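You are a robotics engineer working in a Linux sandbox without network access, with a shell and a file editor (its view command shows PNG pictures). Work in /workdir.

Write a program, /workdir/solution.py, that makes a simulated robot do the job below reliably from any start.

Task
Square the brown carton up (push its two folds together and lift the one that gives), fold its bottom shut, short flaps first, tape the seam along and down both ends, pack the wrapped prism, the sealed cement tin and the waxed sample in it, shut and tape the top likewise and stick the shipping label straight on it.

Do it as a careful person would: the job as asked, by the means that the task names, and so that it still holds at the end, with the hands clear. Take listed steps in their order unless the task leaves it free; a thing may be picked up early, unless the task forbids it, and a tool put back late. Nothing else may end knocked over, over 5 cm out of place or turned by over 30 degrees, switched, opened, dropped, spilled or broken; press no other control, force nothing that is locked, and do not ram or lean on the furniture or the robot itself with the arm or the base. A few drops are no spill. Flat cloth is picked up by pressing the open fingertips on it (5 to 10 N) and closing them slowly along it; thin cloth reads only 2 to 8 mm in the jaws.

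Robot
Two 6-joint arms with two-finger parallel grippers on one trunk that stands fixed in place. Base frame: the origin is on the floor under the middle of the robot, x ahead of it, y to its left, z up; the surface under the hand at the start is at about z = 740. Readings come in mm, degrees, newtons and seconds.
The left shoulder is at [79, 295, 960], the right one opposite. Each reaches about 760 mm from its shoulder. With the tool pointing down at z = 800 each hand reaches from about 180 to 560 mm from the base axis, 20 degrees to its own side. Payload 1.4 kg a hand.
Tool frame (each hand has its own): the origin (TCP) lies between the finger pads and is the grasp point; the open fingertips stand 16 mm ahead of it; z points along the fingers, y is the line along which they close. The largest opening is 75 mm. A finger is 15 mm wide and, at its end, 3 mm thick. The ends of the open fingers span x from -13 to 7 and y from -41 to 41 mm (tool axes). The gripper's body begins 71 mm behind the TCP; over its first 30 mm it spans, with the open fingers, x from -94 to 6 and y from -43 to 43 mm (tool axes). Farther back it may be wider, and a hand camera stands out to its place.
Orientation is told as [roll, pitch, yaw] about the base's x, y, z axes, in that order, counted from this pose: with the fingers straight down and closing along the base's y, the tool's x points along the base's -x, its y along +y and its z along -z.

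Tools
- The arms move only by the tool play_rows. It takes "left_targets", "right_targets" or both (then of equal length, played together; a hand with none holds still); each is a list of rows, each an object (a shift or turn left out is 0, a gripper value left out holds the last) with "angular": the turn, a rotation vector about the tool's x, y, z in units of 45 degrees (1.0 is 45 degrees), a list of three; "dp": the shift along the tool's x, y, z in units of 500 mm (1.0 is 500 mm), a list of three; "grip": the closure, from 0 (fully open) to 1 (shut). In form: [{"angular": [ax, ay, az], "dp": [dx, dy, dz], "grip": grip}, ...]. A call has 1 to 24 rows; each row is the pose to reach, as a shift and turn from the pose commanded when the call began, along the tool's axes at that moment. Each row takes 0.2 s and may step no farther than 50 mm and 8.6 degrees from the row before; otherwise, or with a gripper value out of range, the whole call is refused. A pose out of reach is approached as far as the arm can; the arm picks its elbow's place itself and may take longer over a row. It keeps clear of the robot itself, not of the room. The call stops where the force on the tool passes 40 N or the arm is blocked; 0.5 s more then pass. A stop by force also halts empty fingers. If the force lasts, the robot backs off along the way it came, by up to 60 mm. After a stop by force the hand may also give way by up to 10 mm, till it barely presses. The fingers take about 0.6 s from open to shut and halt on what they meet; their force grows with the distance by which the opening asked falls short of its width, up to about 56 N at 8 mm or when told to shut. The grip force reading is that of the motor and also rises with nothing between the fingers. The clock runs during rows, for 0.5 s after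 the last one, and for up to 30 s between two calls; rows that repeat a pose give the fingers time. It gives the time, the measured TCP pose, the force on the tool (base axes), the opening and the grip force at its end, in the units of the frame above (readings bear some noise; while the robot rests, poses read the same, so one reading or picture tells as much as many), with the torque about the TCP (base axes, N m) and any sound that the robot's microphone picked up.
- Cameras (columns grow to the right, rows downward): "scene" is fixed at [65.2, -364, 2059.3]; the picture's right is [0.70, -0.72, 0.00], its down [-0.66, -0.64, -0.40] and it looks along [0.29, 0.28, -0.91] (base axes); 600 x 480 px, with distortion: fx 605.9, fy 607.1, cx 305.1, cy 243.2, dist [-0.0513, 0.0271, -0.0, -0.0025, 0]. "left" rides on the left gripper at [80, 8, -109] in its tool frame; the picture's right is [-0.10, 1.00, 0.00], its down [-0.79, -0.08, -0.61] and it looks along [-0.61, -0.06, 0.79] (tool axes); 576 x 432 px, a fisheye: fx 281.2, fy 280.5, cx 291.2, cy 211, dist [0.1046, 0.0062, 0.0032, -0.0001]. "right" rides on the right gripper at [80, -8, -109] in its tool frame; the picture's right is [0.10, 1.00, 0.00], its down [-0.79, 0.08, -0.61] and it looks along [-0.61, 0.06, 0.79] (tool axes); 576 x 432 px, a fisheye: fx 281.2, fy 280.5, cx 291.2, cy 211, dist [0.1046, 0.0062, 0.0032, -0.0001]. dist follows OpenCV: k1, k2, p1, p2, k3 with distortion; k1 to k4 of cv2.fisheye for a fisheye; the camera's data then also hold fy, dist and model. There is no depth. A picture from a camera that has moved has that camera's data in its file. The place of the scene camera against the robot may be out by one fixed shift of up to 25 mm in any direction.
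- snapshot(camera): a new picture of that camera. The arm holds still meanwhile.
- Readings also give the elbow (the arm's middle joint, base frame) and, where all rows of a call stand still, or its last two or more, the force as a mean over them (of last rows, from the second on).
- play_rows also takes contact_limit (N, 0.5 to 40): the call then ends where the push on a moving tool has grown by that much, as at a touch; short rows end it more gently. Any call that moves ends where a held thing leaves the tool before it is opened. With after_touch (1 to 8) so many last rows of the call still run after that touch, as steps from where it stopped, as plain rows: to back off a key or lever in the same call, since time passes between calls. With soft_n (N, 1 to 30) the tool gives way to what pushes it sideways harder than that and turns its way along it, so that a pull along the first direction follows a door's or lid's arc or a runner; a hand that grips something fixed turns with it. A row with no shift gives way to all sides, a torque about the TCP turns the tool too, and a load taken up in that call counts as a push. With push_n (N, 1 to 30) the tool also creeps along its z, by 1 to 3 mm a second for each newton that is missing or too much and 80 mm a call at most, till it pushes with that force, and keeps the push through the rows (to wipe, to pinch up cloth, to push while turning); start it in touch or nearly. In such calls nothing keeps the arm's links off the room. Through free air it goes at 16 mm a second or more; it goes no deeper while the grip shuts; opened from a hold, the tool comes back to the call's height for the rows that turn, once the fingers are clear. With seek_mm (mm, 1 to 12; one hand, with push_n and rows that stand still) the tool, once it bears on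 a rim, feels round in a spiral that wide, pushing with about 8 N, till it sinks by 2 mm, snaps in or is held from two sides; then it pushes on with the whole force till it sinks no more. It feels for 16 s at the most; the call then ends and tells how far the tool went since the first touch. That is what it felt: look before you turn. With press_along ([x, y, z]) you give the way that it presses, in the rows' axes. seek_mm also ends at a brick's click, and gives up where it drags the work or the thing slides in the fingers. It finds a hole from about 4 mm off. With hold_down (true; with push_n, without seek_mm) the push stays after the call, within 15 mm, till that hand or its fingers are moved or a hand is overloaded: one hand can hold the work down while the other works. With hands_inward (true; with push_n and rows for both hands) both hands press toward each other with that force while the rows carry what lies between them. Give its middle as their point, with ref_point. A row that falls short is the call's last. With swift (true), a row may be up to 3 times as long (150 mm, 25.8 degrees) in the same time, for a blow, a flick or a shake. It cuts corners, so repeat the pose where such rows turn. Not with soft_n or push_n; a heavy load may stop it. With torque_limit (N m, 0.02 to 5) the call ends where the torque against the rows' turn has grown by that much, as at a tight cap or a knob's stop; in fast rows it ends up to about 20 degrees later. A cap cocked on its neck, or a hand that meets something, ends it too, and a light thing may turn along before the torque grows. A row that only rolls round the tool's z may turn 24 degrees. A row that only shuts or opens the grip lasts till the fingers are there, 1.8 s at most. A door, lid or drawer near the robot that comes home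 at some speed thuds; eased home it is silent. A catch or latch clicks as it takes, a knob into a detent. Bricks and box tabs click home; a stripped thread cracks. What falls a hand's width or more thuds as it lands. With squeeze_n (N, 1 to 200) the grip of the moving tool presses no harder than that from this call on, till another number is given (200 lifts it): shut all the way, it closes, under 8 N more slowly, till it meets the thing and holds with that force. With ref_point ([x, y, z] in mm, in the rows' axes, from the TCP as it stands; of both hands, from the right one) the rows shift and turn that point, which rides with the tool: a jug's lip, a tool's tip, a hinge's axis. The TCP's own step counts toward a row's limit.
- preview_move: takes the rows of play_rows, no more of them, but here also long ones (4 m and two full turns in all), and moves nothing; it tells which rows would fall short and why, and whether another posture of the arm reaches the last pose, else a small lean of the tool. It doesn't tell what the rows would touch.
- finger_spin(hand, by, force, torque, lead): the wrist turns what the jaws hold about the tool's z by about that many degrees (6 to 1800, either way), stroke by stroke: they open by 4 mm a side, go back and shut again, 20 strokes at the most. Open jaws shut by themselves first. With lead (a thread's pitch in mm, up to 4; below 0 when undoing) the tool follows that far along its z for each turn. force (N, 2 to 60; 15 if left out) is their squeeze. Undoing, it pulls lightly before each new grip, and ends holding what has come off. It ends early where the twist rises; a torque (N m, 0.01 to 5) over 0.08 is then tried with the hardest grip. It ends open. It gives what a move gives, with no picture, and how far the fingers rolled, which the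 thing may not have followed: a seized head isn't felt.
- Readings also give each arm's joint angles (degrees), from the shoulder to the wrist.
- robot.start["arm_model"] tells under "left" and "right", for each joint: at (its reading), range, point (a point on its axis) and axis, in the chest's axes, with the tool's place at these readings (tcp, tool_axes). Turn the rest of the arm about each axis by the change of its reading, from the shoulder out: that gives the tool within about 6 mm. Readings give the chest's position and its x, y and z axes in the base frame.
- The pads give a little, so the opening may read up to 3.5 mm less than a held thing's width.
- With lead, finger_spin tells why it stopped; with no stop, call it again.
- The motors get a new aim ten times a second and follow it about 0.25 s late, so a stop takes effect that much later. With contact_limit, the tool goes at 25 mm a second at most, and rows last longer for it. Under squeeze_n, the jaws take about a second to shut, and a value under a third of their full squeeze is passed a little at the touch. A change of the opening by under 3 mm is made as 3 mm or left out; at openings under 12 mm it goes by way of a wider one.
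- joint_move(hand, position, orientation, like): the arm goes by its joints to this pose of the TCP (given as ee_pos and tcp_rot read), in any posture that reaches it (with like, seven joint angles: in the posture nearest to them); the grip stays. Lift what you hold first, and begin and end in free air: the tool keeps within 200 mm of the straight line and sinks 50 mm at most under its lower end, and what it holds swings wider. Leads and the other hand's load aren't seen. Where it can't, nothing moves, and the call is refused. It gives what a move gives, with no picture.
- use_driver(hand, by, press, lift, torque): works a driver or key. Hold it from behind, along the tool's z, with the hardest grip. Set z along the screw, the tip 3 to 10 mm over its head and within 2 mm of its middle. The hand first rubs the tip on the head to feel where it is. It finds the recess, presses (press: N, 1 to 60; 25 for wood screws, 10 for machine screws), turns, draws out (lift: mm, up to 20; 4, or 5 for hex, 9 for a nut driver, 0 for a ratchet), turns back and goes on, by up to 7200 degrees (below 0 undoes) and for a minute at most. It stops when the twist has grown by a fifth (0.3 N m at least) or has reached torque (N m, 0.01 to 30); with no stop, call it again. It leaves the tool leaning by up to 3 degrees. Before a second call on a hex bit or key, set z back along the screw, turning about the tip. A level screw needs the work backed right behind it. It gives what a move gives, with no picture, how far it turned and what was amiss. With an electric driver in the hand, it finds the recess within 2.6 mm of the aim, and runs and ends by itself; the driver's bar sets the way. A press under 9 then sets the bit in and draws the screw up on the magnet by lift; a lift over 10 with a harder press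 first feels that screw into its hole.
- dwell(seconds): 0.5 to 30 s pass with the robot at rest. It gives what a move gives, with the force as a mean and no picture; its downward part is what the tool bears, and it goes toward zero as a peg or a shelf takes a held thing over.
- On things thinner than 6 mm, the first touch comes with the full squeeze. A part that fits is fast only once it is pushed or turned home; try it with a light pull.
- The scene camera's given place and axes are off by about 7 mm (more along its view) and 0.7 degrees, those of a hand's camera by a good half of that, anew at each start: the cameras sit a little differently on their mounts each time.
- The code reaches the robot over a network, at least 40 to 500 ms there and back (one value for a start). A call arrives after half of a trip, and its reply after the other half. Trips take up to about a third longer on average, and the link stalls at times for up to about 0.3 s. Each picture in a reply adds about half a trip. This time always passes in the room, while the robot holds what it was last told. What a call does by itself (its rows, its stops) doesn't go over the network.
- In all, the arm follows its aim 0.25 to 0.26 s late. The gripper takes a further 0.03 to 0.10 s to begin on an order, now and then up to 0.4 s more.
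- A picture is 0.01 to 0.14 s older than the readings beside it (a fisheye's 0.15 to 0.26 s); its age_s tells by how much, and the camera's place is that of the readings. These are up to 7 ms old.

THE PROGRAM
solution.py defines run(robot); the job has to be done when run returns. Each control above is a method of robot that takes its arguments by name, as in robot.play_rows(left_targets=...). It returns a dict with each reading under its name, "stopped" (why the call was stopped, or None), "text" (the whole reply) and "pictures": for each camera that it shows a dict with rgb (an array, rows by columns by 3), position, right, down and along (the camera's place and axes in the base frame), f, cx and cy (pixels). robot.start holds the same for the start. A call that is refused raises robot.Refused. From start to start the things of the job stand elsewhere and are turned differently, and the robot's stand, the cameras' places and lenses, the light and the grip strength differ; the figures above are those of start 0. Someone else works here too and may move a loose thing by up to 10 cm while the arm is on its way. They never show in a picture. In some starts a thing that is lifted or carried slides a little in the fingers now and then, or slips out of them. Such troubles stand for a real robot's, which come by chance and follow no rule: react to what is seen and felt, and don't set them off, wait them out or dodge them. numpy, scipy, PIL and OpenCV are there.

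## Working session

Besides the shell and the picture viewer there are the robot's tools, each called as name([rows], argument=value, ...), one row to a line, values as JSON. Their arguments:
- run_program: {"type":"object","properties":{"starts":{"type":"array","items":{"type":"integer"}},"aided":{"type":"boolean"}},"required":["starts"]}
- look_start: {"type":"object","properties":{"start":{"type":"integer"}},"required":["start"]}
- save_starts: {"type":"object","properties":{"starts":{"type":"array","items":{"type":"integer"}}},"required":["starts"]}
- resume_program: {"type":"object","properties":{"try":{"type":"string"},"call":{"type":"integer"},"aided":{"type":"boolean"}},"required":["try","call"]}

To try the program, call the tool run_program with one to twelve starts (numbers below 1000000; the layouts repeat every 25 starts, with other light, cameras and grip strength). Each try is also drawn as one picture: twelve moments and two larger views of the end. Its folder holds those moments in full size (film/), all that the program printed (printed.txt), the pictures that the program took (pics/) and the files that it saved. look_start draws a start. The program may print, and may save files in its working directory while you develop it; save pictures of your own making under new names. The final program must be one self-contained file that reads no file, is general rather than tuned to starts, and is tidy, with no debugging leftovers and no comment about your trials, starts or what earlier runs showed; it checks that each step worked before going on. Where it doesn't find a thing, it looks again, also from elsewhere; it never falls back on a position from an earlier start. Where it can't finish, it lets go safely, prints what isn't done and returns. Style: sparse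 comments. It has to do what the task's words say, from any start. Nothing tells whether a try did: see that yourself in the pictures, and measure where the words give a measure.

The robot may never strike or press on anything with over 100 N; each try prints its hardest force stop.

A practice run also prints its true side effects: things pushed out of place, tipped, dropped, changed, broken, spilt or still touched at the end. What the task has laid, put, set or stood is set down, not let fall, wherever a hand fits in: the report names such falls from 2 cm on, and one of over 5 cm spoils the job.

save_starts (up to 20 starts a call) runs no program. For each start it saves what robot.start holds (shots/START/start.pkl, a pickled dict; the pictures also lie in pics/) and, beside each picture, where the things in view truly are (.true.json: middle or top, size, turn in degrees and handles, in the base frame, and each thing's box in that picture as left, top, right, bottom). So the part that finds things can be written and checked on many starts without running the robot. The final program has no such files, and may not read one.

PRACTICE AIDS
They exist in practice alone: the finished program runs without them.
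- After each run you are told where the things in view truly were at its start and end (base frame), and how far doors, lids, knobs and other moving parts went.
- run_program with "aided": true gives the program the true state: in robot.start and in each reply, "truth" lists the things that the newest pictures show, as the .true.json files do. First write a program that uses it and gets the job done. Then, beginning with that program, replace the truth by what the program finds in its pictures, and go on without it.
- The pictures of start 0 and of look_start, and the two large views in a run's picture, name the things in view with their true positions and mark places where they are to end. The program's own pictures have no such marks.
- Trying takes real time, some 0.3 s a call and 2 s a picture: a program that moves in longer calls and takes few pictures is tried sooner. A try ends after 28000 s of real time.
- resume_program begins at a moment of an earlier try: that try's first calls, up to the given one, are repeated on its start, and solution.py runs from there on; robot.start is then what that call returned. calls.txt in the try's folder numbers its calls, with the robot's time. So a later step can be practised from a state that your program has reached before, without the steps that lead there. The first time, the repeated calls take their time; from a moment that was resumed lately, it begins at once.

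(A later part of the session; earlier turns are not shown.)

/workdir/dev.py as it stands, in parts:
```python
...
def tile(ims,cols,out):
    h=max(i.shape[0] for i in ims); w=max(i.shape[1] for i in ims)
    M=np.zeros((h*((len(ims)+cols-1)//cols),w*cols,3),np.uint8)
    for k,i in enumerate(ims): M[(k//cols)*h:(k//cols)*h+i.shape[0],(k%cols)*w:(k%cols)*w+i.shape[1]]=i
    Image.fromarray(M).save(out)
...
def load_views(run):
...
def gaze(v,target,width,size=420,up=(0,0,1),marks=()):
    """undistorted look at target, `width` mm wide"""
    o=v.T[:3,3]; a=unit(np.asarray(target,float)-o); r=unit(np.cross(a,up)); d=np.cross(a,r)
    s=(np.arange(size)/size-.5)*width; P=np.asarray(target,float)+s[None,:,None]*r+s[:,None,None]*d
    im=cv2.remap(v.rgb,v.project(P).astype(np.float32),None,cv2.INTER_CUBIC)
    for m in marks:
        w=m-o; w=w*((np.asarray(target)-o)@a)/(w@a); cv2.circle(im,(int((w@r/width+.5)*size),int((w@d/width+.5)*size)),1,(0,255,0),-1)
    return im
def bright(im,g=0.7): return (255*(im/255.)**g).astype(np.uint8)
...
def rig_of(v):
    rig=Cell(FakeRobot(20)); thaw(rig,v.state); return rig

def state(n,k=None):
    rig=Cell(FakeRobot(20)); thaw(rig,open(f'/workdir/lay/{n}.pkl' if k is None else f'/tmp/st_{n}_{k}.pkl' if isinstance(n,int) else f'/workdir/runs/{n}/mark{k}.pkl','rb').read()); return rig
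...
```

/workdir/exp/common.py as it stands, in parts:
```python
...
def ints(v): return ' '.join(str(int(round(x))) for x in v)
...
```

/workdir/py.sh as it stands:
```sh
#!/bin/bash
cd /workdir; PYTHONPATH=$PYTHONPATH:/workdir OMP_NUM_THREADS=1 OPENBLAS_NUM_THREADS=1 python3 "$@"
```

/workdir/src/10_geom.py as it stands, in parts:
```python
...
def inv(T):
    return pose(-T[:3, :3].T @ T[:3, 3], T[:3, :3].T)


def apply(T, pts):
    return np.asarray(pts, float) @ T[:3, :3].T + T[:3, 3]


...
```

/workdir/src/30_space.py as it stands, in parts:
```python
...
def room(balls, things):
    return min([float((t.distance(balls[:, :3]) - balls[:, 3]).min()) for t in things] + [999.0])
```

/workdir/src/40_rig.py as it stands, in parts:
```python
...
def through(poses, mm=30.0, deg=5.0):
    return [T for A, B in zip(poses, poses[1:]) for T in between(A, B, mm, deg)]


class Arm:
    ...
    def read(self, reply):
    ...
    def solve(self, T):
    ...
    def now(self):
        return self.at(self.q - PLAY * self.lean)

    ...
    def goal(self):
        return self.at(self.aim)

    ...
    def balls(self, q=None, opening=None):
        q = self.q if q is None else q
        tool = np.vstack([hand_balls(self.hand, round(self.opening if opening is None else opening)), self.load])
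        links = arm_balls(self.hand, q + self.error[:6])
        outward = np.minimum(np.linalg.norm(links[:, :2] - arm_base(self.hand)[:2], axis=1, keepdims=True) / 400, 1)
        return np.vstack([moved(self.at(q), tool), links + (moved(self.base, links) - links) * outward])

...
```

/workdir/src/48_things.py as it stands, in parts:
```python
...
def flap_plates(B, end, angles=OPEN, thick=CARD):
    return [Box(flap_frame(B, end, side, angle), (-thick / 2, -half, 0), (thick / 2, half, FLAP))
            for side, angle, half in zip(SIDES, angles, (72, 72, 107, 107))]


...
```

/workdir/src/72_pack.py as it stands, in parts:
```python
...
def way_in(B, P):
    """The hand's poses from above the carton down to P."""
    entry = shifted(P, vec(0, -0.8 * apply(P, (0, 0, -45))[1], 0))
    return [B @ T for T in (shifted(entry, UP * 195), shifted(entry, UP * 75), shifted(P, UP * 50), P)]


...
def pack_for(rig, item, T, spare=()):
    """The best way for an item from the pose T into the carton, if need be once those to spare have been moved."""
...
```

View /workdir/v/a.png

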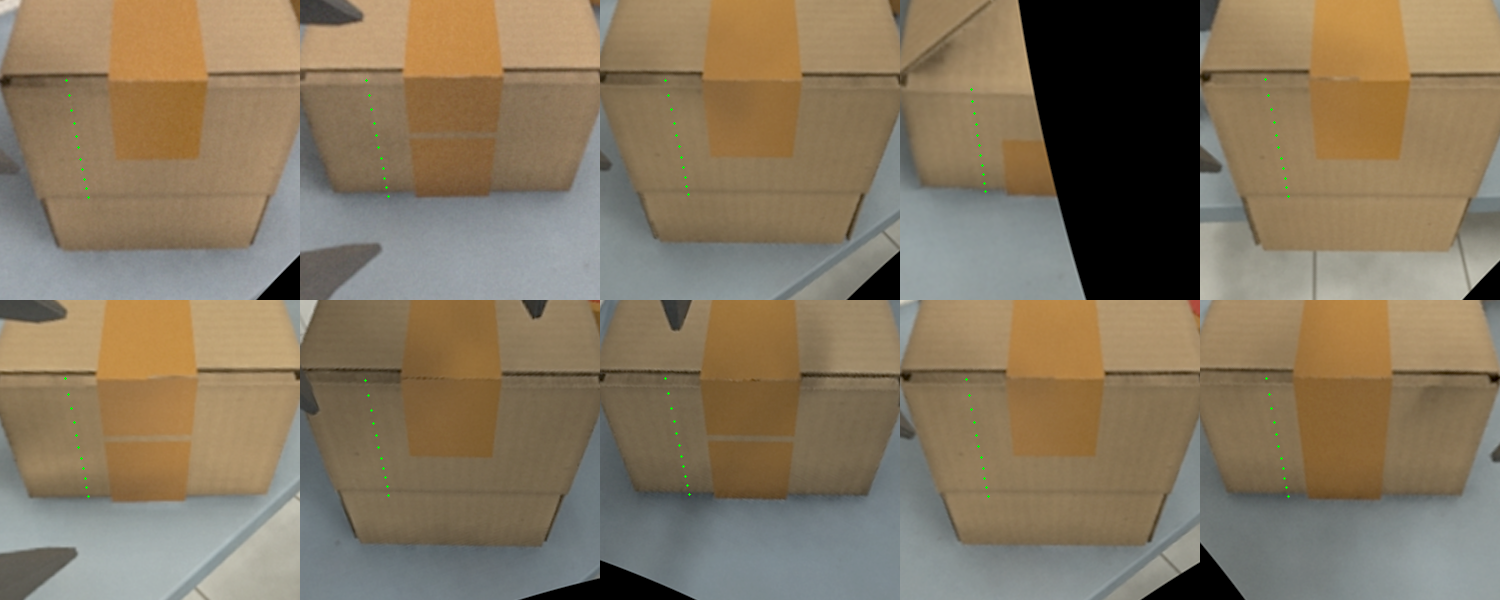

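```bash
cd /workdir && sed -n '/^== 7/,$p' runs/111_start4/log.txt | cut -c1-170; cat src/55_cell.py
```

```text
== 7 packing the prism #305 t750 cpu62 th 90 - - - -/- - - 1
position packing_cost (491 -91 854 z->155) here 999
   goal (397 37 -97) 58
   stand right 0 53 -77 112 [-0.5  0.  -0.9] 4
   stood #314 th 90 off -59 76 139 rot -56 -76 57 90 - 90 -/1 0 -1 1
position packing_cost (392 36 -99) here 62
pack wrapped prism right 22 -17 48
    own 323 wrapped prism 0.81 (507 -387 -3) err 1 1 0 0
TROUBLE 323 the wrapped prism is not where it was ['pack', 'take', 'sight']
   inside waxed sample left 75
   inside waxed sample right 111
   inside sealed cement tin left 0
   inside sealed cement tin right 2
    saw 343 sealed cement tin 0.90 (428 311 -84) err -2 6 0 0
pack wrapped prism right 22 -17 48
    own 346 wrapped prism 0.92 (509 -383 -3) err -1 -3 0 0
   took wrapped prism 39.9
   down -1 1 2 #357 th 90 off -1 3 0 rot 0 0 2 90 90 90 90/1 - 0 1
   inside wrapped prism None 4190
    in 360 wrapped prism 1.00 (442 45 -102) err -3 4 0 1
== 8 packing the tin #365 t902 cpu74 th 90 90 - 90 -/1 - 0 1
pack sealed cement tin left 16 56 -14
    own 368 sealed cement tin 0.90 (432 309 -84) err 0 2 0 0
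   took sealed cement tin 52.8
!! 372 ['stopped in row 7 (left hand): the held thing left the tool; the commanded pose is now the measured one']
TROUBLE 372 stopped in row 7 (left hand): the held thing left the tool; the commanded pose is now the measured one ['pack', 'go']
    saw 380 label feeder 0.49 (708 -18 -66) err 4 -20 0 0
   inside waxed sample left 229
   inside sealed cement tin left 0
   inside sealed cement tin right 0
    saw 394 sealed cement tin 0.90 (427 309 -84) err -1 6 0 0
pack sealed cement tin left 16 56 -14
    own 399 sealed cement tin 0.90 (431 307 -84) err 0 2 0 0
   took sealed cement tin 52.8
   down 12 -14 37 #409 th 90 off -1 3 0 rot 0 0 2 90 90 90 90/- -7 0 1
TROUBLE 409 the sealed cement tin does not go down into the carton ['pack']
    saw 421 label feeder 0.61 (718 -8 -66) err -1 -7 0 0
   inside sealed cement tin left 0
   inside sealed cement tin right 0
    saw 427 sealed cement tin 0.90 (425 309 -84) err 0 7 0 0
pack sealed cement tin left 16 56 -14
    own 432 sealed cement tin 0.90 (429 307 -84) err 1 3 0 0
   took sealed cement tin 52.8
   down 0 -1 6 #442 th 90 off -1 3 0 rot 0 0 2 90 90 90 90/- -3 0 1
   inside sealed cement tin None 551
    in 445 sealed cement tin 1.00 (369 -18 -100) err -2 0 0 0
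== 9 packing the sample #449 t1090 cpu80 th 90 90 - 90 -/1 - 0 1
Traceback (most recent call last):
  File "solution.py", line 2883, in run
    if not attempt(rig,step): log('FAILED',name); attempt(rig,let_go); break
           ~~~~~~~^^^^^^^^^^
  File "solution.py", line 2780, in attempt
    step(rig)
    ~~~~^^^^^
  File "solution.py", line 2565, in pack
    carton, item = rig.carton, next(item for item in rig.items if not item.packed)
                               ~~~~^^^^^^^^^^^^^^^^^^^^^^^^^^^^^^^^^^^^^^^^^^^^^^^
StopIteration



WORK_SPACE = np.array(list(itertools.product(range(340, 581, 80), range(-300, 101, 100), (TABLE, TABLE + 125, TABLE + 250))))
LOW_THINGS = Box(pose(), (0, -900, 0), (900, 900, TABLE + 60))


def close(thing, T, mm, degrees):
    shift, turn = gap(thing.T, T)
    return shift < mm and (turn < degrees or not thing.period)


def parking(hand, swing):
    """Where a hand waits with its arm swung outward by so many degrees, its camera toward the work."""
    yaw = min(40 if hand == "left" else 20, 90 - swing)
    return pose(arm_base(hand) + rz(-SIDE[hand] * swing) @ (260, 0, 35), rz(SIDE[hand] * yaw) @ DOWN_AXES)


def hidden(points, eye, balls):
    """The share of the points that the balls hide from the eye."""
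    rays, to = points - eye, balls[:, :3] - eye
    return (rays @ to.T > np.outer(np.linalg.norm(rays, axis=1), np.sqrt(np.maximum((to ** 2).sum(1) - (balls[:, 3] + 8) ** 2, 0)))).any(1).mean()


class Cell(Rig):
    """The robot, and what it knows of the things before it."""

    def __init__(self, robot):
        super().__init__(robot)
        self.carton, self.leaflet, self.gun, self.feeder, self.label = Blank(), Leaflet(), Gun(), Feeder(), Label()
        self.items = [Item(0, "wrapped prism", "blue", "blue", 160, 40, 4.5), Item(1, "sealed cement tin", "warm", "yellow", 54, 54, 1.4),
                      Item(2, "waxed sample", "red", "red", 50, 50, 1.4)]
        self.table, self.guesses = None, []
        self.packer = self.tin_end = None
        self.parks = {"left": parking("left", 22), "right": parking("right", 30)}
        self.setbacks = 0

    def dice(self):
        """Random numbers that repeat, so that a plan found once is found again, until something goes wrong."""
        return np.random.default_rng(self.setbacks)

    def loose(self, *but):
        return [t for t in (self.carton, self.leaflet, self.gun, self.feeder, *self.items) if t.loose and t.T is not None and t not in but]

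    def things(self, *but):
        return [body for thing in self.loose(*but) for body in thing.body()]

    def inland(self, point):
        """How far a point lies inside the table's edge."""
        return cv2.pointPolygonTest(self.table, (float(point[0]), float(point[1])), True)

    def park(self, *hands):
        away = [h for h in hands or HANDS if max(gap(self.arm[h].goal, self.parks[h])) > 5]
        for h in sorted(away, key=lambda h: -self.arm[h].goal[2, 3]):
            self.travel(h, self.parks[h], self.things(), opening=None if self.arm[h].held else 75)

    def clear_view(self, scene):
        """Chooses a parking place for the right hand that leaves the work in the scene camera's view."""
        arm, eye = self.arm["right"], scene.T[:3, 3]

        def cost(swing):
            balls = arm.bulk(arm.solve(parking("right", swing))[0]).balls
            gun = 0 if self.gun.T is None else hidden(apply(self.gun.T, Gun.balls[:, :3]), eye, balls)
            return swing + 400 * hidden(WORK_SPACE, eye, balls) + 120 * gun

        self.parks["right"] = parking("right", min(range(30, 106, 15), key=cost))

    def overview(self):
        self.park()
        return [self.look(camera) for camera in ("scene", *HANDS)]

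    def outlooks(self, views, thing):
        """These views, then more and more from other places."""
        yield views
        spots = [("left", 480, 150), ("right", 480, -500), ("right", 520, -200), ("left", 620, -50), ("left", 550, 350)]
        if thing.T is not None:
            x, y, _ = apply(thing.T, thing.middle)
            spots = sorted(spots + [(HANDS[int(y < 0)], x, y)], key=lambda spot: math.dist(spot[1:], (x, y)))
        for hand, x, y in spots:
            closer = self.peek(hand, (x, y, TABLE), vec(x - 150, y, TABLE + 380))
            if closer:
                yield [self.look("scene")] + closer
                yield closer

    def peek(self, hand, target, eye):
        """The view, if there is one, of a hand's camera from near the eye."""
        self.park(self.other(hand).hand)
        things = self.things() + [LOW_THINGS]
        q = viewing_posture(self, hand, target, eye, things)
        if q is None:
            return []
        self.travel(hand, q, things, rest=2)
        return [self.look(hand)]

    def find(self, thing, views, *guesses):
        """Looks for a thing where it may be, then all over the table, then from elsewhere."""
        best = (0.0, None)
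        for k, views in enumerate(self.outlooks(views, thing)):
            views = past(views, thing, self.loose(thing))
            score, T = likeliest(track(thing, views, T) for T in (*guesses, thing.T) if T is not None)
            if score < 0.5:
                score, T = likeliest([(score, T), discover(thing, views, self.table, self.loose(thing))])
            dev_found(self, thing, score, T)  # dev
            best = likeliest([best, (score, T)])
            if best[0] > 0.5 - 0.01 * k or (best[0] > 0.4 and thing.T is not None and close(thing, best[1], 8, 4)):
                thing.T = best[1]
                return
        raise Trouble(f"the {thing.name} is not to be found")

    def follow_things(self, views, *but):
        """Takes note of the things that have been moved, and names them."""
        names = []
        for thing in self.loose(*but):
            steep = past([view for view in views if unit(view.T[:3, 3] - apply(thing.T, thing.middle))[2] > 0.6], thing, self.loose(thing))
            if steep and shows(thing, steep, thing.T) > 0.35:
                score, T = track(thing, steep, thing.T)
                if score > 0.55 and not close(thing, T, 12 if thing is self.carton else 20, 7):
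                    dev_found(self, thing, score, T, "MOVED")  # dev
                    thing.T = T
                    names.append(thing.name)
        return names

    def find_carton(self, views):
        """As it lies or in one of the guessed poses; till it is square, also how far it stands open."""
        carton = self.carton
        if isinstance(carton, Blank) and carton.T is not None:
            carton.open_to(corner_of(carton, views))
        self.find(carton, views, *self.guesses)
        self.guesses = []
        if carton.T[2, 2] > 0.9 and abs(wrap(heading(carton.T) + 80)) > 90:
            carton.T = turned(carton.T, rz(180), apply(carton.T, carton.middle))

    def review(self):
        """Parks the hands and looks at everything again."""
        views = self.overview()
        self.find_carton(views)
        self.follow_things(views, self.carton)
        return views

    def watch(self, *hands):
        """Before a hand closes in: makes sure that nothing has been moved while it was on its way."""
        names = self.follow_things([self.look(camera) for camera in ("scene", *hands)])
        require(not names, "found elsewhere than expected: " + ", ".join(names))

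    def sight(self, hand, thing):
        """A thing's pose as the hand's own camera sees it, which leaves out the error of that arm."""
        views = [self.look("scene"), self.look(hand)]
        names = self.follow_things(views[:1])
        views = past(views, thing, self.loose(thing))
        score, T = track(thing, views[1:], thing.T)
        dev_found(self, thing, score, T, "own")  # dev
        if score < 0.45:
            score, T = refine(thing, views, thing.T, 99)
        require(not names and score > 0.35 and close(thing, T, 28, 12), f"the {(names + [thing.name])[0]} is not where it was")
        return T

    def calibrate(self):
        """Learns the errors of the arms and cameras from pictures of the flat carton."""
        for h in HANDS:
            self.resync(h)
        self.go_both(*self.parks.values(), mm=40, opening=dict.fromkeys(HANDS, 75))
        self.clear_view(View(self.robot.start["pictures"]["scene"]))
        views = self.overview()
        self.tints.update({view.camera: table_tone([view]) for view in views})
        self.table = table_outline(views[:1], [])
        self.find(self.leaflet, views[:1])
        self.find_carton(views[:1])
        things, before = self.things() + [LOW_THINGS], self.carton.T
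        for h in HANDS:
            for q in survey_postures(self, h, apply(before, self.carton.middle), things):
                self.travel(h, q, things, rest=2)
                views.append(self.look(h))
            self.travel(h, self.parks[h], things)
        self.find(self.carton, [self.look("scene")])
        require(close(self.carton, before, 4, 2), "the carton has been moved")
        self.tints.update({h: table_tone([view for view in views if view.camera == h]) for h in HANDS})
        misfit = adjust(self, views, self.carton)
        log("misfit", round(misfit, 2))  # dev
        require(misfit < 1.5, "the pictures of the carton do not agree")
        self.table = table_outline(views, [apply(self.carton.T, [(x, 0, 0) for x in (-100, 250)])])

    def look_inside(self, item, views=()):
        """Takes note if the item is seen in the carton."""
        B = self.carton.T
        if isinstance(self.carton, Blank) or self.carton.lower == OPEN or B[2, 2] < 0.9:
            return
        x, y = np.meshgrid(np.arange(-105, 106, 3), np.arange(-70, 71, 3))
        points = np.column_stack([x.ravel(), y.ravel(), np.zeros(x.size)])
        for hand in (None, *HANDS):
            for view in self.peek(hand, B[:3, 3], apply(B, (SIDE[hand] * 70, -20, 330))) if hand else views:
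                eye, px = apply(inv(B), view.T[:3, 3]), view.project(apply(B, points))
                through_top = (np.abs(points + (eye - points) * RIM / eye[2])[:, :2] < HALF[:2]).all(1)
                log("   inside", item.name, hand, round(9 * view.sample(px, share(view, item.hint))[through_top].sum()))  # dev
                if 9 * view.sample(px, share(view, item.hint))[through_top].sum() > 200:
                    item.loose, item.packed = False, True
                    self.carton.weight += item.weight
                    return

    def survey(self):
        views = self.overview()
        self.find_carton(views)
        for thing in (self.leaflet, self.gun, self.feeder, *self.items[::-1]):
            if thing in self.items and thing in self.loose() and track(thing, views, thing.T)[0] < 0.5:
                self.look_inside(thing)
            if thing.loose:
                self.find(thing, views)
        if self.gun.home is None:
            self.gun.home = self.gun.T
            self.clear_view(views[0])
            self.packer = "left" if self.inland((450, 260)) > 45 else "right"
            self.tin_end = -SIDE[self.packer]
```

```bash
cd /workdir && cat src/48_things.py | sed -n 1,200p; sed -n 1,150p src/57_move.py
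```

```text
LENGTH, WIDTH, HEIGHT, FLAP, CARD = 220.0, 150.0, 101.0, 76.0, 3.5
HALF = vec(LENGTH / 2 + CARD, WIDTH / 2 + CARD, HEIGHT / 2)
RIM = HEIGHT / 2 + FLAP
LID = HEIGHT / 2 + CARD / 2
SIDES = [vec(1, 0, 0), vec(-1, 0, 0), vec(0, 1, 0), vec(0, -1, 0)]
OPEN, SHUT = (0, 0, 0, 0), (90, 90, 90, 90)


def on_table(x, y, yaw, height=0.0):
    return pose((x, y, TABLE + height), rz(yaw))


def heading(T):
    return atan2d(T[1, 0], T[0, 0])


def block(low, high):
    return np.array(list(itertools.product(*zip(low, high))), float)


def cylinder(x, y, radius, low, high):
    return np.array([(x + radius * cosd(a), y + radius * sind(a), z) for a in range(0, 360, 15) for z in (low, high)])


def slab(section, half):
    return np.array([(x, y, z) for x, z in section for y in (-half, half)], float)


def flap_frame(B, end, side, angle):
    """A flap's pose: its origin in the middle of its crease, z along it to its edge, x out of its outer face."""
    out = UP * end
    at = side * (HALF - CARD / 2) + out * (HEIGHT / 2 - 0.5 - CARD * abs(side[0]))
    return B @ pose(at, axes(out * cosd(angle) - side * sind(angle), x=side * cosd(angle) + out * sind(angle)))


def flap_plates(B, end, angles=OPEN, thick=CARD):
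    return [Box(flap_frame(B, end, side, angle), (-thick / 2, -half, 0), (thick / 2, half, FLAP))
            for side, angle, half in zip(SIDES, angles, (72, 72, 107, 107))]


def wall_plates(B):
    return [Box(B, side * (HALF - CARD) - HALF * (1 - abs(side)), side * HALF + HALF * (1 - abs(side))) for side in SIDES]


def carton_body(B, bottom=RIM, top=RIM):
    return Box(B, (-HALF[0], -HALF[1], -bottom), (HALF[0], HALF[1], top))


def grounded(B, bottom=RIM, top=RIM):
    """The carton's pose, raised or lowered till it touches the table."""
    low = np.abs(B[2, :2]) @ HALF[:2] + max(B[2, 2] * bottom, -B[2, 2] * top)
    return pose((B[0, 3], B[1, 3], TABLE + low), B[:3, :3])


@functools.lru_cache(maxsize=None)
def wire(boxes):
    """Points along the edges of boxes, as balls."""
    ends = [(a, b) for box in boxes for a, b in itertools.combinations(block(*box), 2) if np.count_nonzero(a - b) == 1]
    return np.pad(np.vstack([np.linspace(a, b, 2 + int(norm(a - b) / 25)) for a, b in ends]), ((0, 0), (0, 1)))


class Thing:
    """Something on the table. `looks` gives its convex solids by colour, `hint` the colour to search for, `period` its symmetry."""

    T, loose, height, period, middle = None, True, 0, 360, vec(0, 0, 0)

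    def at(self, x, y, yaw):
        return on_table(x, y, yaw, self.height)

    def body(self, T=None):
        return [Box(self.T if T is None else T, *box) for box in self.boxes]

    def distance(self, T, other):
        """How far from another thing it would be at the pose T."""
        return min(room(moved(T, wire(self.boxes)), other.body()), room(moved(other.T, wire(other.boxes)), self.body(T)))


class Blank(Thing):
    """The carton till it is square. Its origin lies under the middle of its lowest wall; the top flaps point along +y."""

    name, hint, weight, middle = "carton", "card", 1.5, vec(75, 0, 0)

    def __init__(self):
        self.tries = 0
        self.open_to(0)

    @staticmethod
    def solids(corner):
        if corner < 6:
            walls = [(-110, 0), (110, 0), (260, 5), (260, 13), (40, 13), (-110, 7)]
            short = [(-107, 0), (110, 0), (257, 6), (257, 13), (40, 12), (-107, 6)]
            return {"card": [slab(walls, HEIGHT / 2), slab(short, RIM - 4),
                             block((-107, -RIM, 0), (107, RIM, CARD)), block((43, -RIM, 9), (257, RIM, 13))]}
        x, rise = LENGTH / 2 + CARD * sind(corner), vec(WIDTH * cosd(corner), WIDTH * sind(corner) + 2 * CARD)
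        folds = np.array([(-x, 0), (x, 0), (x, 0) + rise, (-x, 0) + rise])
        inner = folds + (rise / 2 - folds) * 0.04
        return {"card": [slab([folds[k - 1], folds[k], inner[k], inner[k - 1]], RIM - 4 * (1 - k % 2)) for k in range(4)]}

    def open_to(self, corner):
        self.corner, self.looks = corner, self.solids(corner)
        corners = np.vstack(self.looks["card"])
        self.boxes = ((tuple(corners.min(0)), tuple(corners.max(0))),)


class Carton(Thing):
    """The squared carton: x along it, z out of the end that is being worked on. `upper` holds that end's flap angles."""

    name, hint, period = "carton", "card", 180

    def __init__(self, T, lower):
        self.T, self.lower, self.weight = T, lower, Blank.weight
        self.height = self.bottom = RIM if lower == OPEN else LID
        self.fold(OPEN)

    def solids(self, upper):
        plates = wall_plates(pose()) + flap_plates(pose(), 1, upper) + flap_plates(pose(), -1, self.lower)
        return {"card": [block(-p.half, p.half) @ p.R.T + p.mid for p in plates]}

    def fold(self, upper):
        self.upper, self.looks, self.top = upper, self.solids(upper), LID + (RIM - LID) * cosd(min(upper))
        self.boxes = (((-HALF[0], -HALF[1], -self.bottom), (HALF[0], HALF[1], self.top)),)


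class Item(Thing):
    """A thing to be packed. Its pose is that of its middle."""

    height = 20

    def __init__(self, slot, name, colour, hint, length, width, weight):
        self.slot, self.name, self.hint, self.width, self.weight = slot, name, hint, width, weight
        self.period, reach = 180 * (length > width), (length - width) / 2
        self.boxes = (((-length / 2, -width / 2, -20), (length / 2, width / 2, 20)),)
        self.looks = {colour: [block(*self.boxes[0]) if self.period else cylinder(0, 0, width / 2, -20, 20)]}
        self.balls = np.array([(x, 0, 0, width / 2) for x in np.linspace(-reach, reach, 1 + int(reach / 10))])
        self.tilts, self.packed = (-8, 0, 8, 15) if self.period else (-40, -28, -14, 0, 8, 16, 28), False

    def body(self, T=None):
        T = self.T if T is None else T
        return super().body(T) if self.period else [Drum(T[:2, 3], self.width / 2, T[2, 3] + 20)]

    @staticmethod
    def grasp(tilt, turn=0.0, lean=0.0):
        return place((0, 0, 11), rz(turn) @ rx(lean) @ ry(-tilt) @ axes(-UP, x=(1, 0, 0)), (-3, 0, 5))

    def grasps(self, tilts=(20, 0, -20, -35, -50), leans=(0, -14, 14)):
        return [(abs(tilt) / 10 + abs(lean), self.grasp(tilt, turn, lean))
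                for tilt in tilts for turn in range(0, 360, self.period or 20) for lean in (leans if self.period else [0])]


class Gun(Thing):
    """The tape gun. Its origin is in the handle, x points toward the roller, z up as it lies."""

    name, hint, height, width, weight, middle = "tape gun", "red", 29, 22, 4.2, vec(115, 15, 0)
    looks = {"red": [block((-59, -11, -16), (72, 11, 16)), cylinder(128, 26, 38, 24, 25)]}
    boxes = (((-60, -12, -29), (75, 12, 17)), ((72, -30, -29), (184, 82, 29)), ((180, -48, -29), (248, 10, 29)))
    balls = np.array([(x, 0, 0, 19) for x in (-50, -20, 10, 40, 65)]
                     + [(128 + 30 * cosd(t), 26 + 30 * sind(t), 0, 33) for t in range(0, 360, 45)]
                     + [(x, y, z, 15) for x, y in ((236, -35), (215, -20), (190, -15)) for z in (-15, 15)], float)
    home = None

    @staticmethod
    def grasp(tilt):
        """The hold for taping, with the camera over the roll."""
        return pose((55, 0, -8), ry(-tilt) @ axes(-UP, x=(1, 0, 0)))

    @staticmethod
    def grasps():
        return [(abs(tilt) / 8 + abs(lean), pose((18 - tilt / 2 * (tilt > 0), 0, -4), rx(lean) @ ry(-tilt) @ axes(-UP, x=(-1, 0, 0))))
                for tilt in (0, 15, 30, 40) for lean in (0, -13, 13, -26, 26)]


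class Feeder(Thing):
    """Its origin is the middle of the label, whose free end points along -y."""

    name, hint, height = "label feeder", "white", 75
    looks = {"white": [block((-38, -57, -0.2), (38, 57, 0))], "dark": [block((-60, -25, -75), (60, 85, -1))]}
    boxes = (((-60, -33, -75), (60, 85, 0)), ((-38, -57, -2), (38, -30, 1)))

    def show_label(self, there):
        self.hint = "white" if there else "dark"
        self.looks = {colour: Feeder.looks[colour] for colour in (self.hint, "dark")}


class Label(Thing):
    """The label once it is off the feeder. In the hand, its origin is the held end and it hangs along +y."""

    name, hint, period, width, weight, grasp = "label", "paper", 180, 0.4, 0.0, None
    looks = {"paper": [block((-57, -38, -0.2), (57, 38, 0))]}
    balls = np.array([(0, 30, -5, 45), (0, 75, -35, 55)], float)


class Leaflet(Thing):
    name, hint = "leaflet", "white"
    looks = {"white": [np.array([(x, y, z) for x in (-210, 210) for y, z in ((-96, 2), (-94, 0), (51, 264), (53, 262))], float)]}
    boxes = (((-210, -97, 0), (210, 97, 90)), ((-210, -47, 0), (210, 97, 180)), ((-210, 3, 0), (210, 97, 265)))


PACKING_PLACE = {"left": (415, 45, -105), "right": (440, -310, -90)}


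def footing(rig, thing, T, spare=(), fee=5):
    """The cost of a place for a thing: near the table's edge or near other things. Those to spare can be moved off."""
    lowest = moved(T, wire(thing.boxes))
    overhang = -min(rig.inland(p) for p in lowest[lowest[:, 2] < TABLE + 5][::2])
    brink = max(0, (62 if thing is rig.carton else 42) - rig.inland(apply(T, thing.middle)))
    if brink > 12 and T is not thing.T:
        return math.inf
    cost = 2 * brink + max(0, overhang) / 6 * (thing is not rig.gun)
    for other in rig.loose(thing):
        wanted = 40 if other in rig.items else 30
        least = min(thing.distance(thing.T, other) - 3, 14)
        way = [blend(thing.T, T, t) for t in (0.25, 0.5, 0.75) if thing not in rig.items]
        apart = thing.distance(T, other)
        if other in spare:
            cost += fee * (apart < wanted or any(thing.distance(P, other) < least for P in way))
        elif apart < least or any(thing.distance(P, other) < least for P in way):
            return math.inf
        else:
            cost += max(0, wanted - apart) / 3
    return cost


def find_place(thing, usuals, spread, ground, cost, most=120):
    """The best place near the usual ones (x, y, heading), and its cost. `ground` is quick to reckon, `cost` is slow."""
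    def total(steps):
        T = thing.at(*(steps * spread))
        fee = ((steps - centres) ** 2).sum(1).min() / 2 + ground(T)
        return (fee + cost(T), T) if fee < best[0] else NO_PLAN

    centres, best, tried, since = np.divide(usuals, spread), NO_PLAN, [vec(999, 999, 999)], 0
    heap = sorted((np.dot(steps, steps) / 2, False, tuple(centre + steps)) for centre in centres for steps in itertools.product(range(-7, 8), repeat=3))
    while heap and heap[0][0] < best[0] and len(tried) < most and since < 6 + best[0]:
        fee, grounded_yet, steps = heapq.heappop(heap)
        if np.abs(np.subtract(tried, steps)).sum(1).min() < 1.5:
            continue
        if not grounded_yet:
            heapq.heappush(heap, (fee + ground(thing.at(*np.multiply(steps, spread))), True, steps))
            continue
        tried.append(vec(*steps))
        found = total(tried[-1])
        if found[0] < best[0]:
            best, start = found, tried[-1]
        since += best is not NO_PLAN
    for step in [size * way for size in (0.7, -0.7, 0.35, -0.35) for way in np.eye(3)] if best is not NO_PLAN else []:
        found = total(start + step)
        if found[0] < best[0]:
            best, start = found, start + step
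    return best


def position(rig, cost, usuals, mover, enough):
    """Brings the carton to where the next step costs little. mover(rig, goal, things) gives a cost and the move."""
    carton, fixed, spread = rig.carton, rig.things(rig.carton, *rig.items), (18, 28, 8)

    def ground(T):
        return footing(rig, carton, T, rig.items)

    def moving(T):
        return mover(rig, T, fixed)[0] / 2

    for patience in (6, 15, 30, 60, 999):
        standing = carton.T[2, 2] > 0.9
        here = ground(carton.T) + cost(rig, carton.T, fixed) if standing else math.inf
        log("position", cost.__name__, where(carton.T), "here", round(min(here, 999)))  # dev
        if here < enough + patience:
            return
        there, goal = find_place(carton, usuals, spread, ground, lambda T: total_of(lambda: cost(rig, T, fixed), lambda: min(moving(T), 25)))
        log("   goal", goal is not None and where(goal), round(min(there, 999)))  # dev
        if goal is None or here < ground(goal) + cost(rig, goal, fixed) + patience:
            break
        enough = ground(goal) + cost(rig, goal, fixed)
        if moving(goal) > 25:
            goal = find_place(carton, [(*goal[:2, 3], heading(goal))], spread, ground, moving, 400)[1]
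            log("   via", goal is not None and where(goal))  # dev
            require(goal is not None, "the carton is out of reach")
        make_room(rig, [blend(carton.T, goal, t) for t in np.linspace(0, 1, 6)])
        move = mover(rig, goal, rig.things(carton))[1]
        require(move, "the carton cannot be moved")
        rig.guesses = [goal]
        move()
        carton.T, rig.guesses = goal, [carton.T]
        rig.review()
    require(here < math.inf, "no place for the carton is in reach")


def total_of(*costs):
    """The sum of costs that are reckoned only while it is finite."""
    total = 0.0
    for cost in costs:
        total += cost() if total < math.inf else 0
    return total


def from_above(T):
    return [shifted(T, UP * 65), T]


def hold_for(rig, hand, thing, grasps, *places, things=None):
    """The best of the grasps for taking or setting the thing at each of the places."""
    options = [(cost + abs(rig.arm[hand].solve(places[0] @ grasp)[0][5]) / 60, sum((from_above(T @ grasp) for T in places), []), grasp)
               for cost, grasp in grasps]
    return choose(rig, hand, options, things or rig.things(thing), min(75, thing.width + 22), least=4)


def take(rig, hand, thing, grasp):
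    arm, opening = rig.arm[hand], min(75, thing.width + 26)
    rig.park(rig.other(hand).hand)
    rig.travel(hand, from_above(thing.T @ grasp)[0], rig.things(), opening=opening, rest=2)
    P = rig.sight(hand, thing) @ grasp
    rig.go(hand, shifted(P, UP * 45), mm=12)
    rig.trim(hand)
    rig.go(hand, P, mm=10)
    rig.grip(hand, 0)
    log("   took", thing.name, arm.opening)  # dev
    require(abs(arm.opening - thing.width + 1) < 5, f"the {thing.name} is not in the jaws")
    arm.hold(thing, grasp)
    thing.loose = False


def set_down(rig, hand, T):
    """Lowers the held thing from just above its place and lets go."""
    arm = rig.arm[hand]
    thing, P = arm.held, T @ arm.grasp
    rig.go(hand, P, mm=9, deg=4, rest=2)
    arm.hold(None)
    thing.T, thing.loose = T, True
    rig.grip(hand, min(75, thing.width + 26))
    rig.go(hand, from_above(P)[0], mm=15)


def bring_over(rig, hand, T):
    arm = rig.arm[hand]
    rig.travel(hand, from_above(T @ arm.grasp)[0], rig.things(), speed=0.7)
    rig.trim(hand)


def item_mover(rig, item, T, things):
    return min((hold_for(rig, h, item, item.grasps(), item.T, T, things=things) + (h,) for h in HANDS), key=lambda plan: plan[0])


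def item_place(rig, item, cost, spare=()):
    """The best place on the table that an item can be brought to, if need be once those to spare have been moved."""
    things = rig.things(item, *spare)
    usuals = [(*spot, heading(item.T)) for spot in ((430, 280), (470, -60), (420, -450))]
    return find_place(item, usuals, (26, 32, 16), lambda T: footing(rig, item, T, spare),
```

```bash
cd /workdir && cat > /tmp/a.py <<'E'
exec(open('/workdir/dev.py').read())
V=load_views('111_start4')
ims=[]
for v in V:
    if v.n in (409,442): 
        rig=rig_of(v); B=rig.carton.T; ims.append(bright(gaze(v,apply(B,(0,0,100)),520,450)))
        a=rig.arm['left']; b=a.balls(v.joints['left'],53)
        for k,p in enumerate(flap_plates(B,1)): print(v.n,k,round(room(b,[p])),end=' | ')
        print(ints(apply(inv(B),a.now[:3,3])),ints(apply(inv(B),a.goal[:3,3])),ints(a.q),ints(a.aim),(inv(B)@a.goal)[:3,2],a.force)
    if v.n in (445,): ims.append(bright(cv2.resize(v.rgb,(600,450))))
tile(ims,3,'/workdir/v/a.png')
rig=state('111_start4',8); it=rig.items[1]; c,(h,g,P,rest)=pack_for(rig,it,it.T); B=rig.carton.T; a=rig.arm[h]
for T in through(way_in(B,P),20):
    b=a.balls(a.solve(T)[0],53); print(ints(apply(inv(B),T[:3,3])),[round(room(b,[p])) for p in flap_plates(B,1)])
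E
./py.sh /tmp/a.py; cat src/30_space.py
```

```text
409 0 6 | 409 1 21 | 409 2 15 | 409 3 17 | 63 1 27 51 -13 -9 40 40 88 36 65 -54 40 44 90 35 66 -55 [ 0.5 -0.1 -0.9] [-1.9  3.3 13.2]
442 0 10 | 442 1 13 | 442 2 24 | 442 3 8 | 52 -12 -3 51 -13 -9 40 43 90 36 65 -54 40 44 90 35 66 -55 [ 0.5 -0.1 -0.9] [-0.3  0.8  1.6]
51 -5 168 [54, 101, 57, 49]
51 -5 151 [45, 84, 51, 41]
51 -5 134 [41, 68, 45, 39]
51 -5 117 [41, 52, 31, 34]
51 -5 100 [41, 37, 21, 20]
51 -5 83 [37, 24, 18, 15]
51 -5 66 [29, 15, 17, 15]
51 -9 53 [19, 13, 21, 11]
51 -13 41 [13, 13, 25, 7]
51 -13 24 [11, 13, 25, 7]
51 -13 7 [10, 13, 25, 7]
51 -13 -9 [10, 13, 19, 7]


# Finger cross-sections in tool axes: z, x from, x to, thickness.
FINGER = [(16, -11, 5, 3), (6, -14, 7, 5), (-6, -19, 7, 7), (-20, -28, 7, 12), (-35, -43, 7, 19),
          (-45, -58, 8, 31), (-55, -80, 8, 32), (-66, -80, 8, 32)]
SHUT_FINGERS = np.array([(max(x, -14), side * thick, z) for a, b in zip(FINGER[:5], FINGER[1:]) for z, *ends, thick in np.linspace(a, b, 8)
                         for x in ends for side in (-1, 1)])
TIP = vec(-3, 0, 16)
CAMERA_AT = {h: vec(80, -8 * SIDE[h], -109) for h in HANDS}


@functools.lru_cache(maxsize=None)
def hand_balls(hand, opening):
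    """Balls (x, y, z, radius) that cover a gripper, in tool axes."""
    balls = []
    for z, x0, x1, thick in FINGER:
        for side in (-1, 1):
            for x in np.linspace(x0, x1, 2 + int((x1 - x0) / 25)):
                balls.append((x, side * opening / 2, z, 0))
                balls.append((x, side * (opening / 2 + thick * (1 if x > -50 else 0.5)), z, 0))
    balls += [(x, y, -76, 7) for x in (-87, -65, -44, -22, -1) for y in (-38, -13, 13, 38)]
    balls += [(-80, y, -95, 13) for y in (-12, 12)]
    balls += [(-44, 0, z, 30) for z in (-105, -125, -145, -166, -180)]
    balls += [(x, CAMERA_AT[hand][1], -127, 7) for x in (-5, 15, 35, 55)]
    balls.append((*(CAMERA_AT[hand] + vec(5, 0, -13)), 16))
    return np.array(balls, float)


def arm_balls(hand, q):
    """Balls that cover the wrist and the links, in the base frame."""
    shoulder, elbow, pitch, wrist, _ = arm_chain(hand, q)
    across = rz(SIDE[hand] * q[0])[:, 1]
    ahead = (wrist - pitch) / WRIST_LINK
    over = np.cross(ahead, across)
    balls = [(*(wrist + over * 45), 34), (*(wrist + over * 65), 32), (*(wrist + over * 45 - ahead * 35), 34)]
    balls += [(*(pitch + across * s), 36) for s in (-14, 14)]
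    crook = elbow + rotvec(across * (q[1] + q[2] - 90)) @ UP * 60
    balls += [(*(crook + (pitch - crook) * t), 34) for t in np.linspace(0, 0.86, 7)]
    balls += [(*(elbow + (pitch - elbow) * t), 64 - 22 * t) for t in (0, 0.25, 0.5, 0.75)]
    balls += [(*(shoulder + (elbow - shoulder) * t), 46) for t in (0.5, 0.75)]
    return np.array(balls)


class Box:
    def __init__(self, T, low, high):
        low, high = np.asarray(low, float), np.asarray(high, float)
        self.R, self.mid, self.half = T[:3, :3], apply(T, (low + high) / 2), np.abs(high - low) / 2

    def distance(self, pts):
        d = np.abs((pts - self.mid) @ self.R) - self.half
        return np.linalg.norm(np.maximum(d, 0), axis=-1) + np.minimum(d.max(-1), 0)


class Drum:
    def __init__(self, xy, radius, top):
        self.xy, self.radius, self.top = np.asarray(xy, float), radius, top

    def distance(self, pts):
        a = np.linalg.norm(pts[..., :2] - self.xy, axis=-1) - self.radius
        b = pts[..., 2] - self.top
        return np.hypot(np.maximum(a, 0), np.maximum(b, 0)) + np.minimum(np.maximum(a, b), 0)


class Balls:
    def __init__(self, balls):
        self.balls = balls

    def distance(self, pts):
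        return (cdist(pts, self.balls[:, :3]) - self.balls[:, 3]).min(-1)


def moved(T, balls):
    return np.column_stack([apply(T, balls[:, :3]), balls[:, 3]])


def room(balls, things):
    return min([float((t.distance(balls[:, :3]) - balls[:, 3]).min()) for t in things] + [999.0])
```

View /workdir/v/a.png

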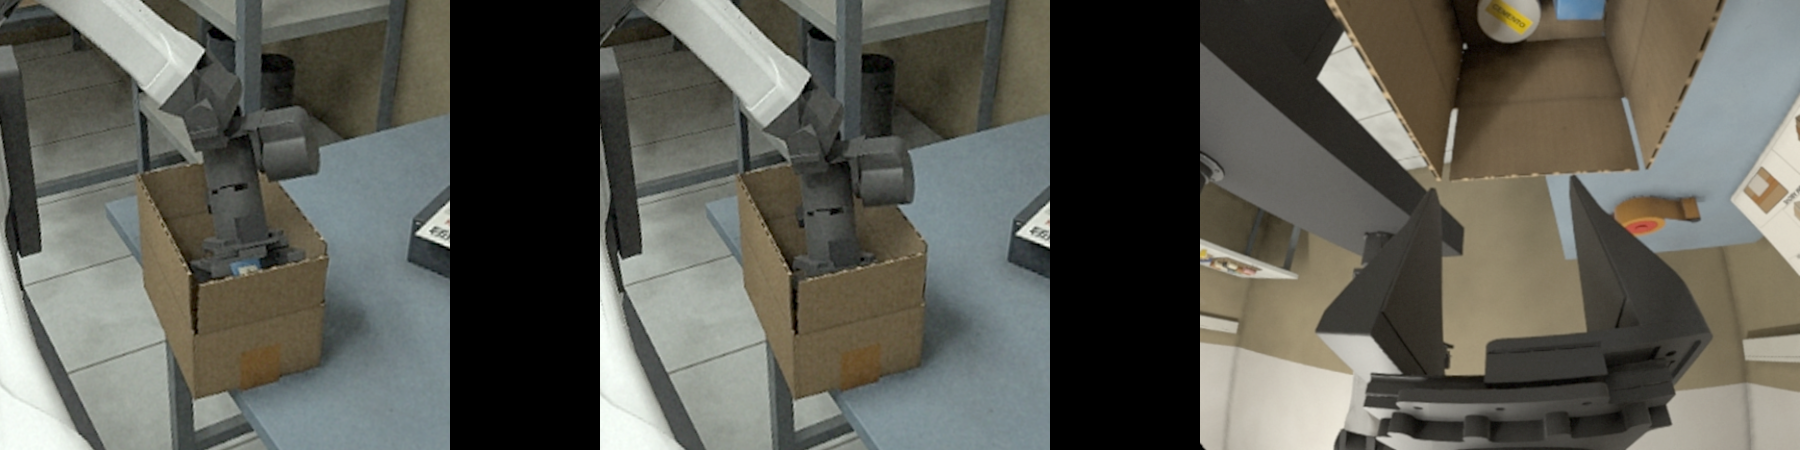

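```bash
cd /workdir && sed -n '/^== 7/,/^== 10/p' runs/111_start13/log.txt | cut -c1-110; grep -h -E "   down |inside" runs/10[89]*/log.txt runs/11*/log.txt | awk '/down/{printf "%s ", $4} /inside/{printf "(%s %s) ", substr($2,1,3), $NF}'; cat > /tmp/a.py <<'E'
exec(open('/workdir/dev.py').read())
ims=[]
for run,steps in (('111_start13',(9,)),):
  for v in load_views(run):
    if v.step in steps: print(v.n,v.camera,end='; '); 
    if v.step in steps and v.camera!='right' and len(ims)<5: ims.append(bright(v.rgb if v.camera!='scene' else gaze(v,rig_of(v).arm['left'].now[:3,3],400,432)))
for v in load_views('111_start4'):
    if 381<=v.n<=385 and v.camera=='left': ims.append(v.rgb)
tile(ims,3,'/workdir/v/a.png')
E
./py.sh /tmp/a.py; sed -n 1,60p src/50_sight.py
```

```text
== 7 packing the prism #459 t978 cpu69 th 90 - - 90 -/- - 1 0
position packing_cost (477 -94 854 z->155) here 999
   goal (385 17 -97) 56
   stand right 0 53 -77 112 [-0.5  0.  -0.9] 5
   stood #468 th 90 off -61 63 134 rot -56 -77 56 90 - 90 90/1 0 0 0
position packing_cost (379 20 -96) here 57
pack wrapped prism left 11 6 48
    own 476 wrapped prism 0.87 (298 260 -83) err -2 -2 0 0
   took wrapped prism 39.8
   down -5 1 -2 #486 th 90 off 1 3 0 rot 0 0 -1 90 - 90 90/1 0 0 0
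   inside wrapped prism None 4099
    in 489 wrapped prism 1.00 (425 9 -96) err 0 8 0 -1
== 8 packing the tin #493 t1054 cpu82 th 90 90 - - -/1 0 0 0
pack sealed cement tin left 18 56 -14
    own 496 sealed cement tin 0.83 (583 81 -90) err 2 -1 0 0
   took sealed cement tin 52.8
   down -2 2 4 #508 th 90 off 0 2 0 rot 0 0 0 90 90 - 90/1 0 0 0
   inside sealed cement tin None 513
    in 511 sealed cement tin 1.00 (358 -35 -98) err -2 1 0 0
== 9 packing the sample #515 t1094 cpu84 th 90 90 - - -/1 0 0 0
pack waxed sample left 25 1 -6
    own 519 waxed sample 0.73 (357 345 -90) err 0 -1 0 0
   took waxed sample 49.0
   down 1 4 15 #528 th 90 off 0 2 0 rot 0 0 0 90 - 90 90/0 0 0 0
   inside waxed sample None 2049
    in 531 waxed sample 1.00 (373 20 -104) err -1 12 4 0
== 10 folding the short top flaps #535 t1134 cpu86 th 90 90 - - -/0 0 0 0
0 (wra 3980) 4 (sea 345) 2 (wax 154) (wax 1621) -1 (wra 3863) 5 (sea 468) 2 (wax 1693) -2 (wra 4263) 4 (sea 535) 0 (wax 2058) -1 (wra 4249) 3 (sea 476) 0 (wax 2216) 1 (wra 4072) 3 (sea 577) 0 (wax 1534) 0 (wra 4102) (sea 0) (sea 0) 7 (sea 528) 3 (wax 1809) 1 (wra 3498) 2 (sea 571) 1 (wax 1811) -2 (wra 4099) 4 (sea 513) 15 (wax 2049) 4 (wra 3941) 10 (sea 354) 1 (wax 1738) (wax 75) (wax 111) (sea 0) (sea 2) 2 (wra 4190) (wax 229) (sea 0) (sea 0) 37 (sea 0) (sea 0) 6 (sea 551) 518 scene; 519 left; 525 scene; 528 scene; 531 left; 533 scene; 534 left; 535 right; 

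def ramp(value, low, high):
    return np.clip((value - low) / (high - low), 0, 1)


# From a pixel's warmth (red over blue), green and light, all as logs against the table's, to its share of a colour.
COLOURS = {
    "table": lambda w, g, l: ramp(np.abs(w), 0.14, 0.07) * ramp(l, -0.6, -0.45) * ramp(l, 0.4, 0.25),
    "card": lambda w, g, l: ramp(w, 0.08, 0.66) * ramp(np.abs(g - 0.06), 0.22, 0.14),
    "tape": lambda w, g, l: ramp(w, 0.85, 1.05) * ramp(np.abs(g - 0.08), 0.22, 0.14),
    "red": lambda w, g, l: ramp(g, 0, -0.3),
    "yellow": lambda w, g, l: ramp(g, 0.17, 0.3),
    "blue": lambda w, g, l: ramp(w, -0.02, -0.36),
    "warm": lambda w, g, l: ramp(w, 0.03, 0.2),
    "white": lambda w, g, l: ramp(l, -0.1, 0.35) * ramp(w, 0.6, 0.4),
    "paper": lambda w, g, l: ramp(w, 0.62, 0.34) * ramp(w, 0.04, 0.14) * ramp(l, -0.25, 0),
    "dark": lambda w, g, l: ramp(l, -0.12, -0.42) * ramp(np.abs(w - 0.1), 0.25, 0.12),
}


def tones(view):
    r, g, b = np.log(cv2.GaussianBlur(view.rgb.astype(np.float32), (0, 0), 0.7) + 8).transpose(2, 0, 1)
    return np.dstack([r - b, g - (r + b) / 2, (r + g + b) / 3])


def level_grid(z, step):
    x, y = np.meshgrid(np.arange(150.0, 1100, step), np.arange(-1000.0, 800, step), indexing="ij")
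    return np.dstack([x, y, np.full_like(x, z)])


def table_tone(views):
    """The table is the coldest large surface before the robot."""
    points, found = level_grid(TABLE, 8)[26:80, 65:170], []
    for view in views:
        px = view.project(points)
        found.append(view.sample(px, tones(view))[view.sample(px, view.clear) > 0.9])
    found = np.vstack(found)
    found = found[found[:, 2] > np.median(found[:, 2]) - 0.25]
    return np.median(found[np.abs(found[:, 0] - np.percentile(found[:, 0], 18)) < 0.06], 0)


def share(view, colour):
    if colour not in view.shares:
        view.shares[colour] = COLOURS[colour](*(tones(view) - view.tints[view.camera]).transpose(2, 0, 1)).astype(np.float32)
    return view.shares[colour]


def clear_of(view, things, margin=0):
    """Which pixels are clear of the robot and, by so many pixels, of the things."""
    clear = view.clear.copy()
    for solid in (apply(thing.T, solid) for thing in things for solid in sum(thing.looks.values(), [])):
        if apply(inv(view.T), solid)[:, 2].min() > 0:
            cv2.fillConvexPoly(clear, cv2.convexHull(view.project((solid + solid[:, None]) / 2).reshape(-1, 2).astype(np.int32)), 0)
    return cv2.erode(clear, np.ones((2 * margin + 1,) * 2, np.uint8))


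def past(views, thing, others):
    """The views without the other things that may hide the thing, or be taken for it."""
    views = [copy.copy(view) for view in views]
```

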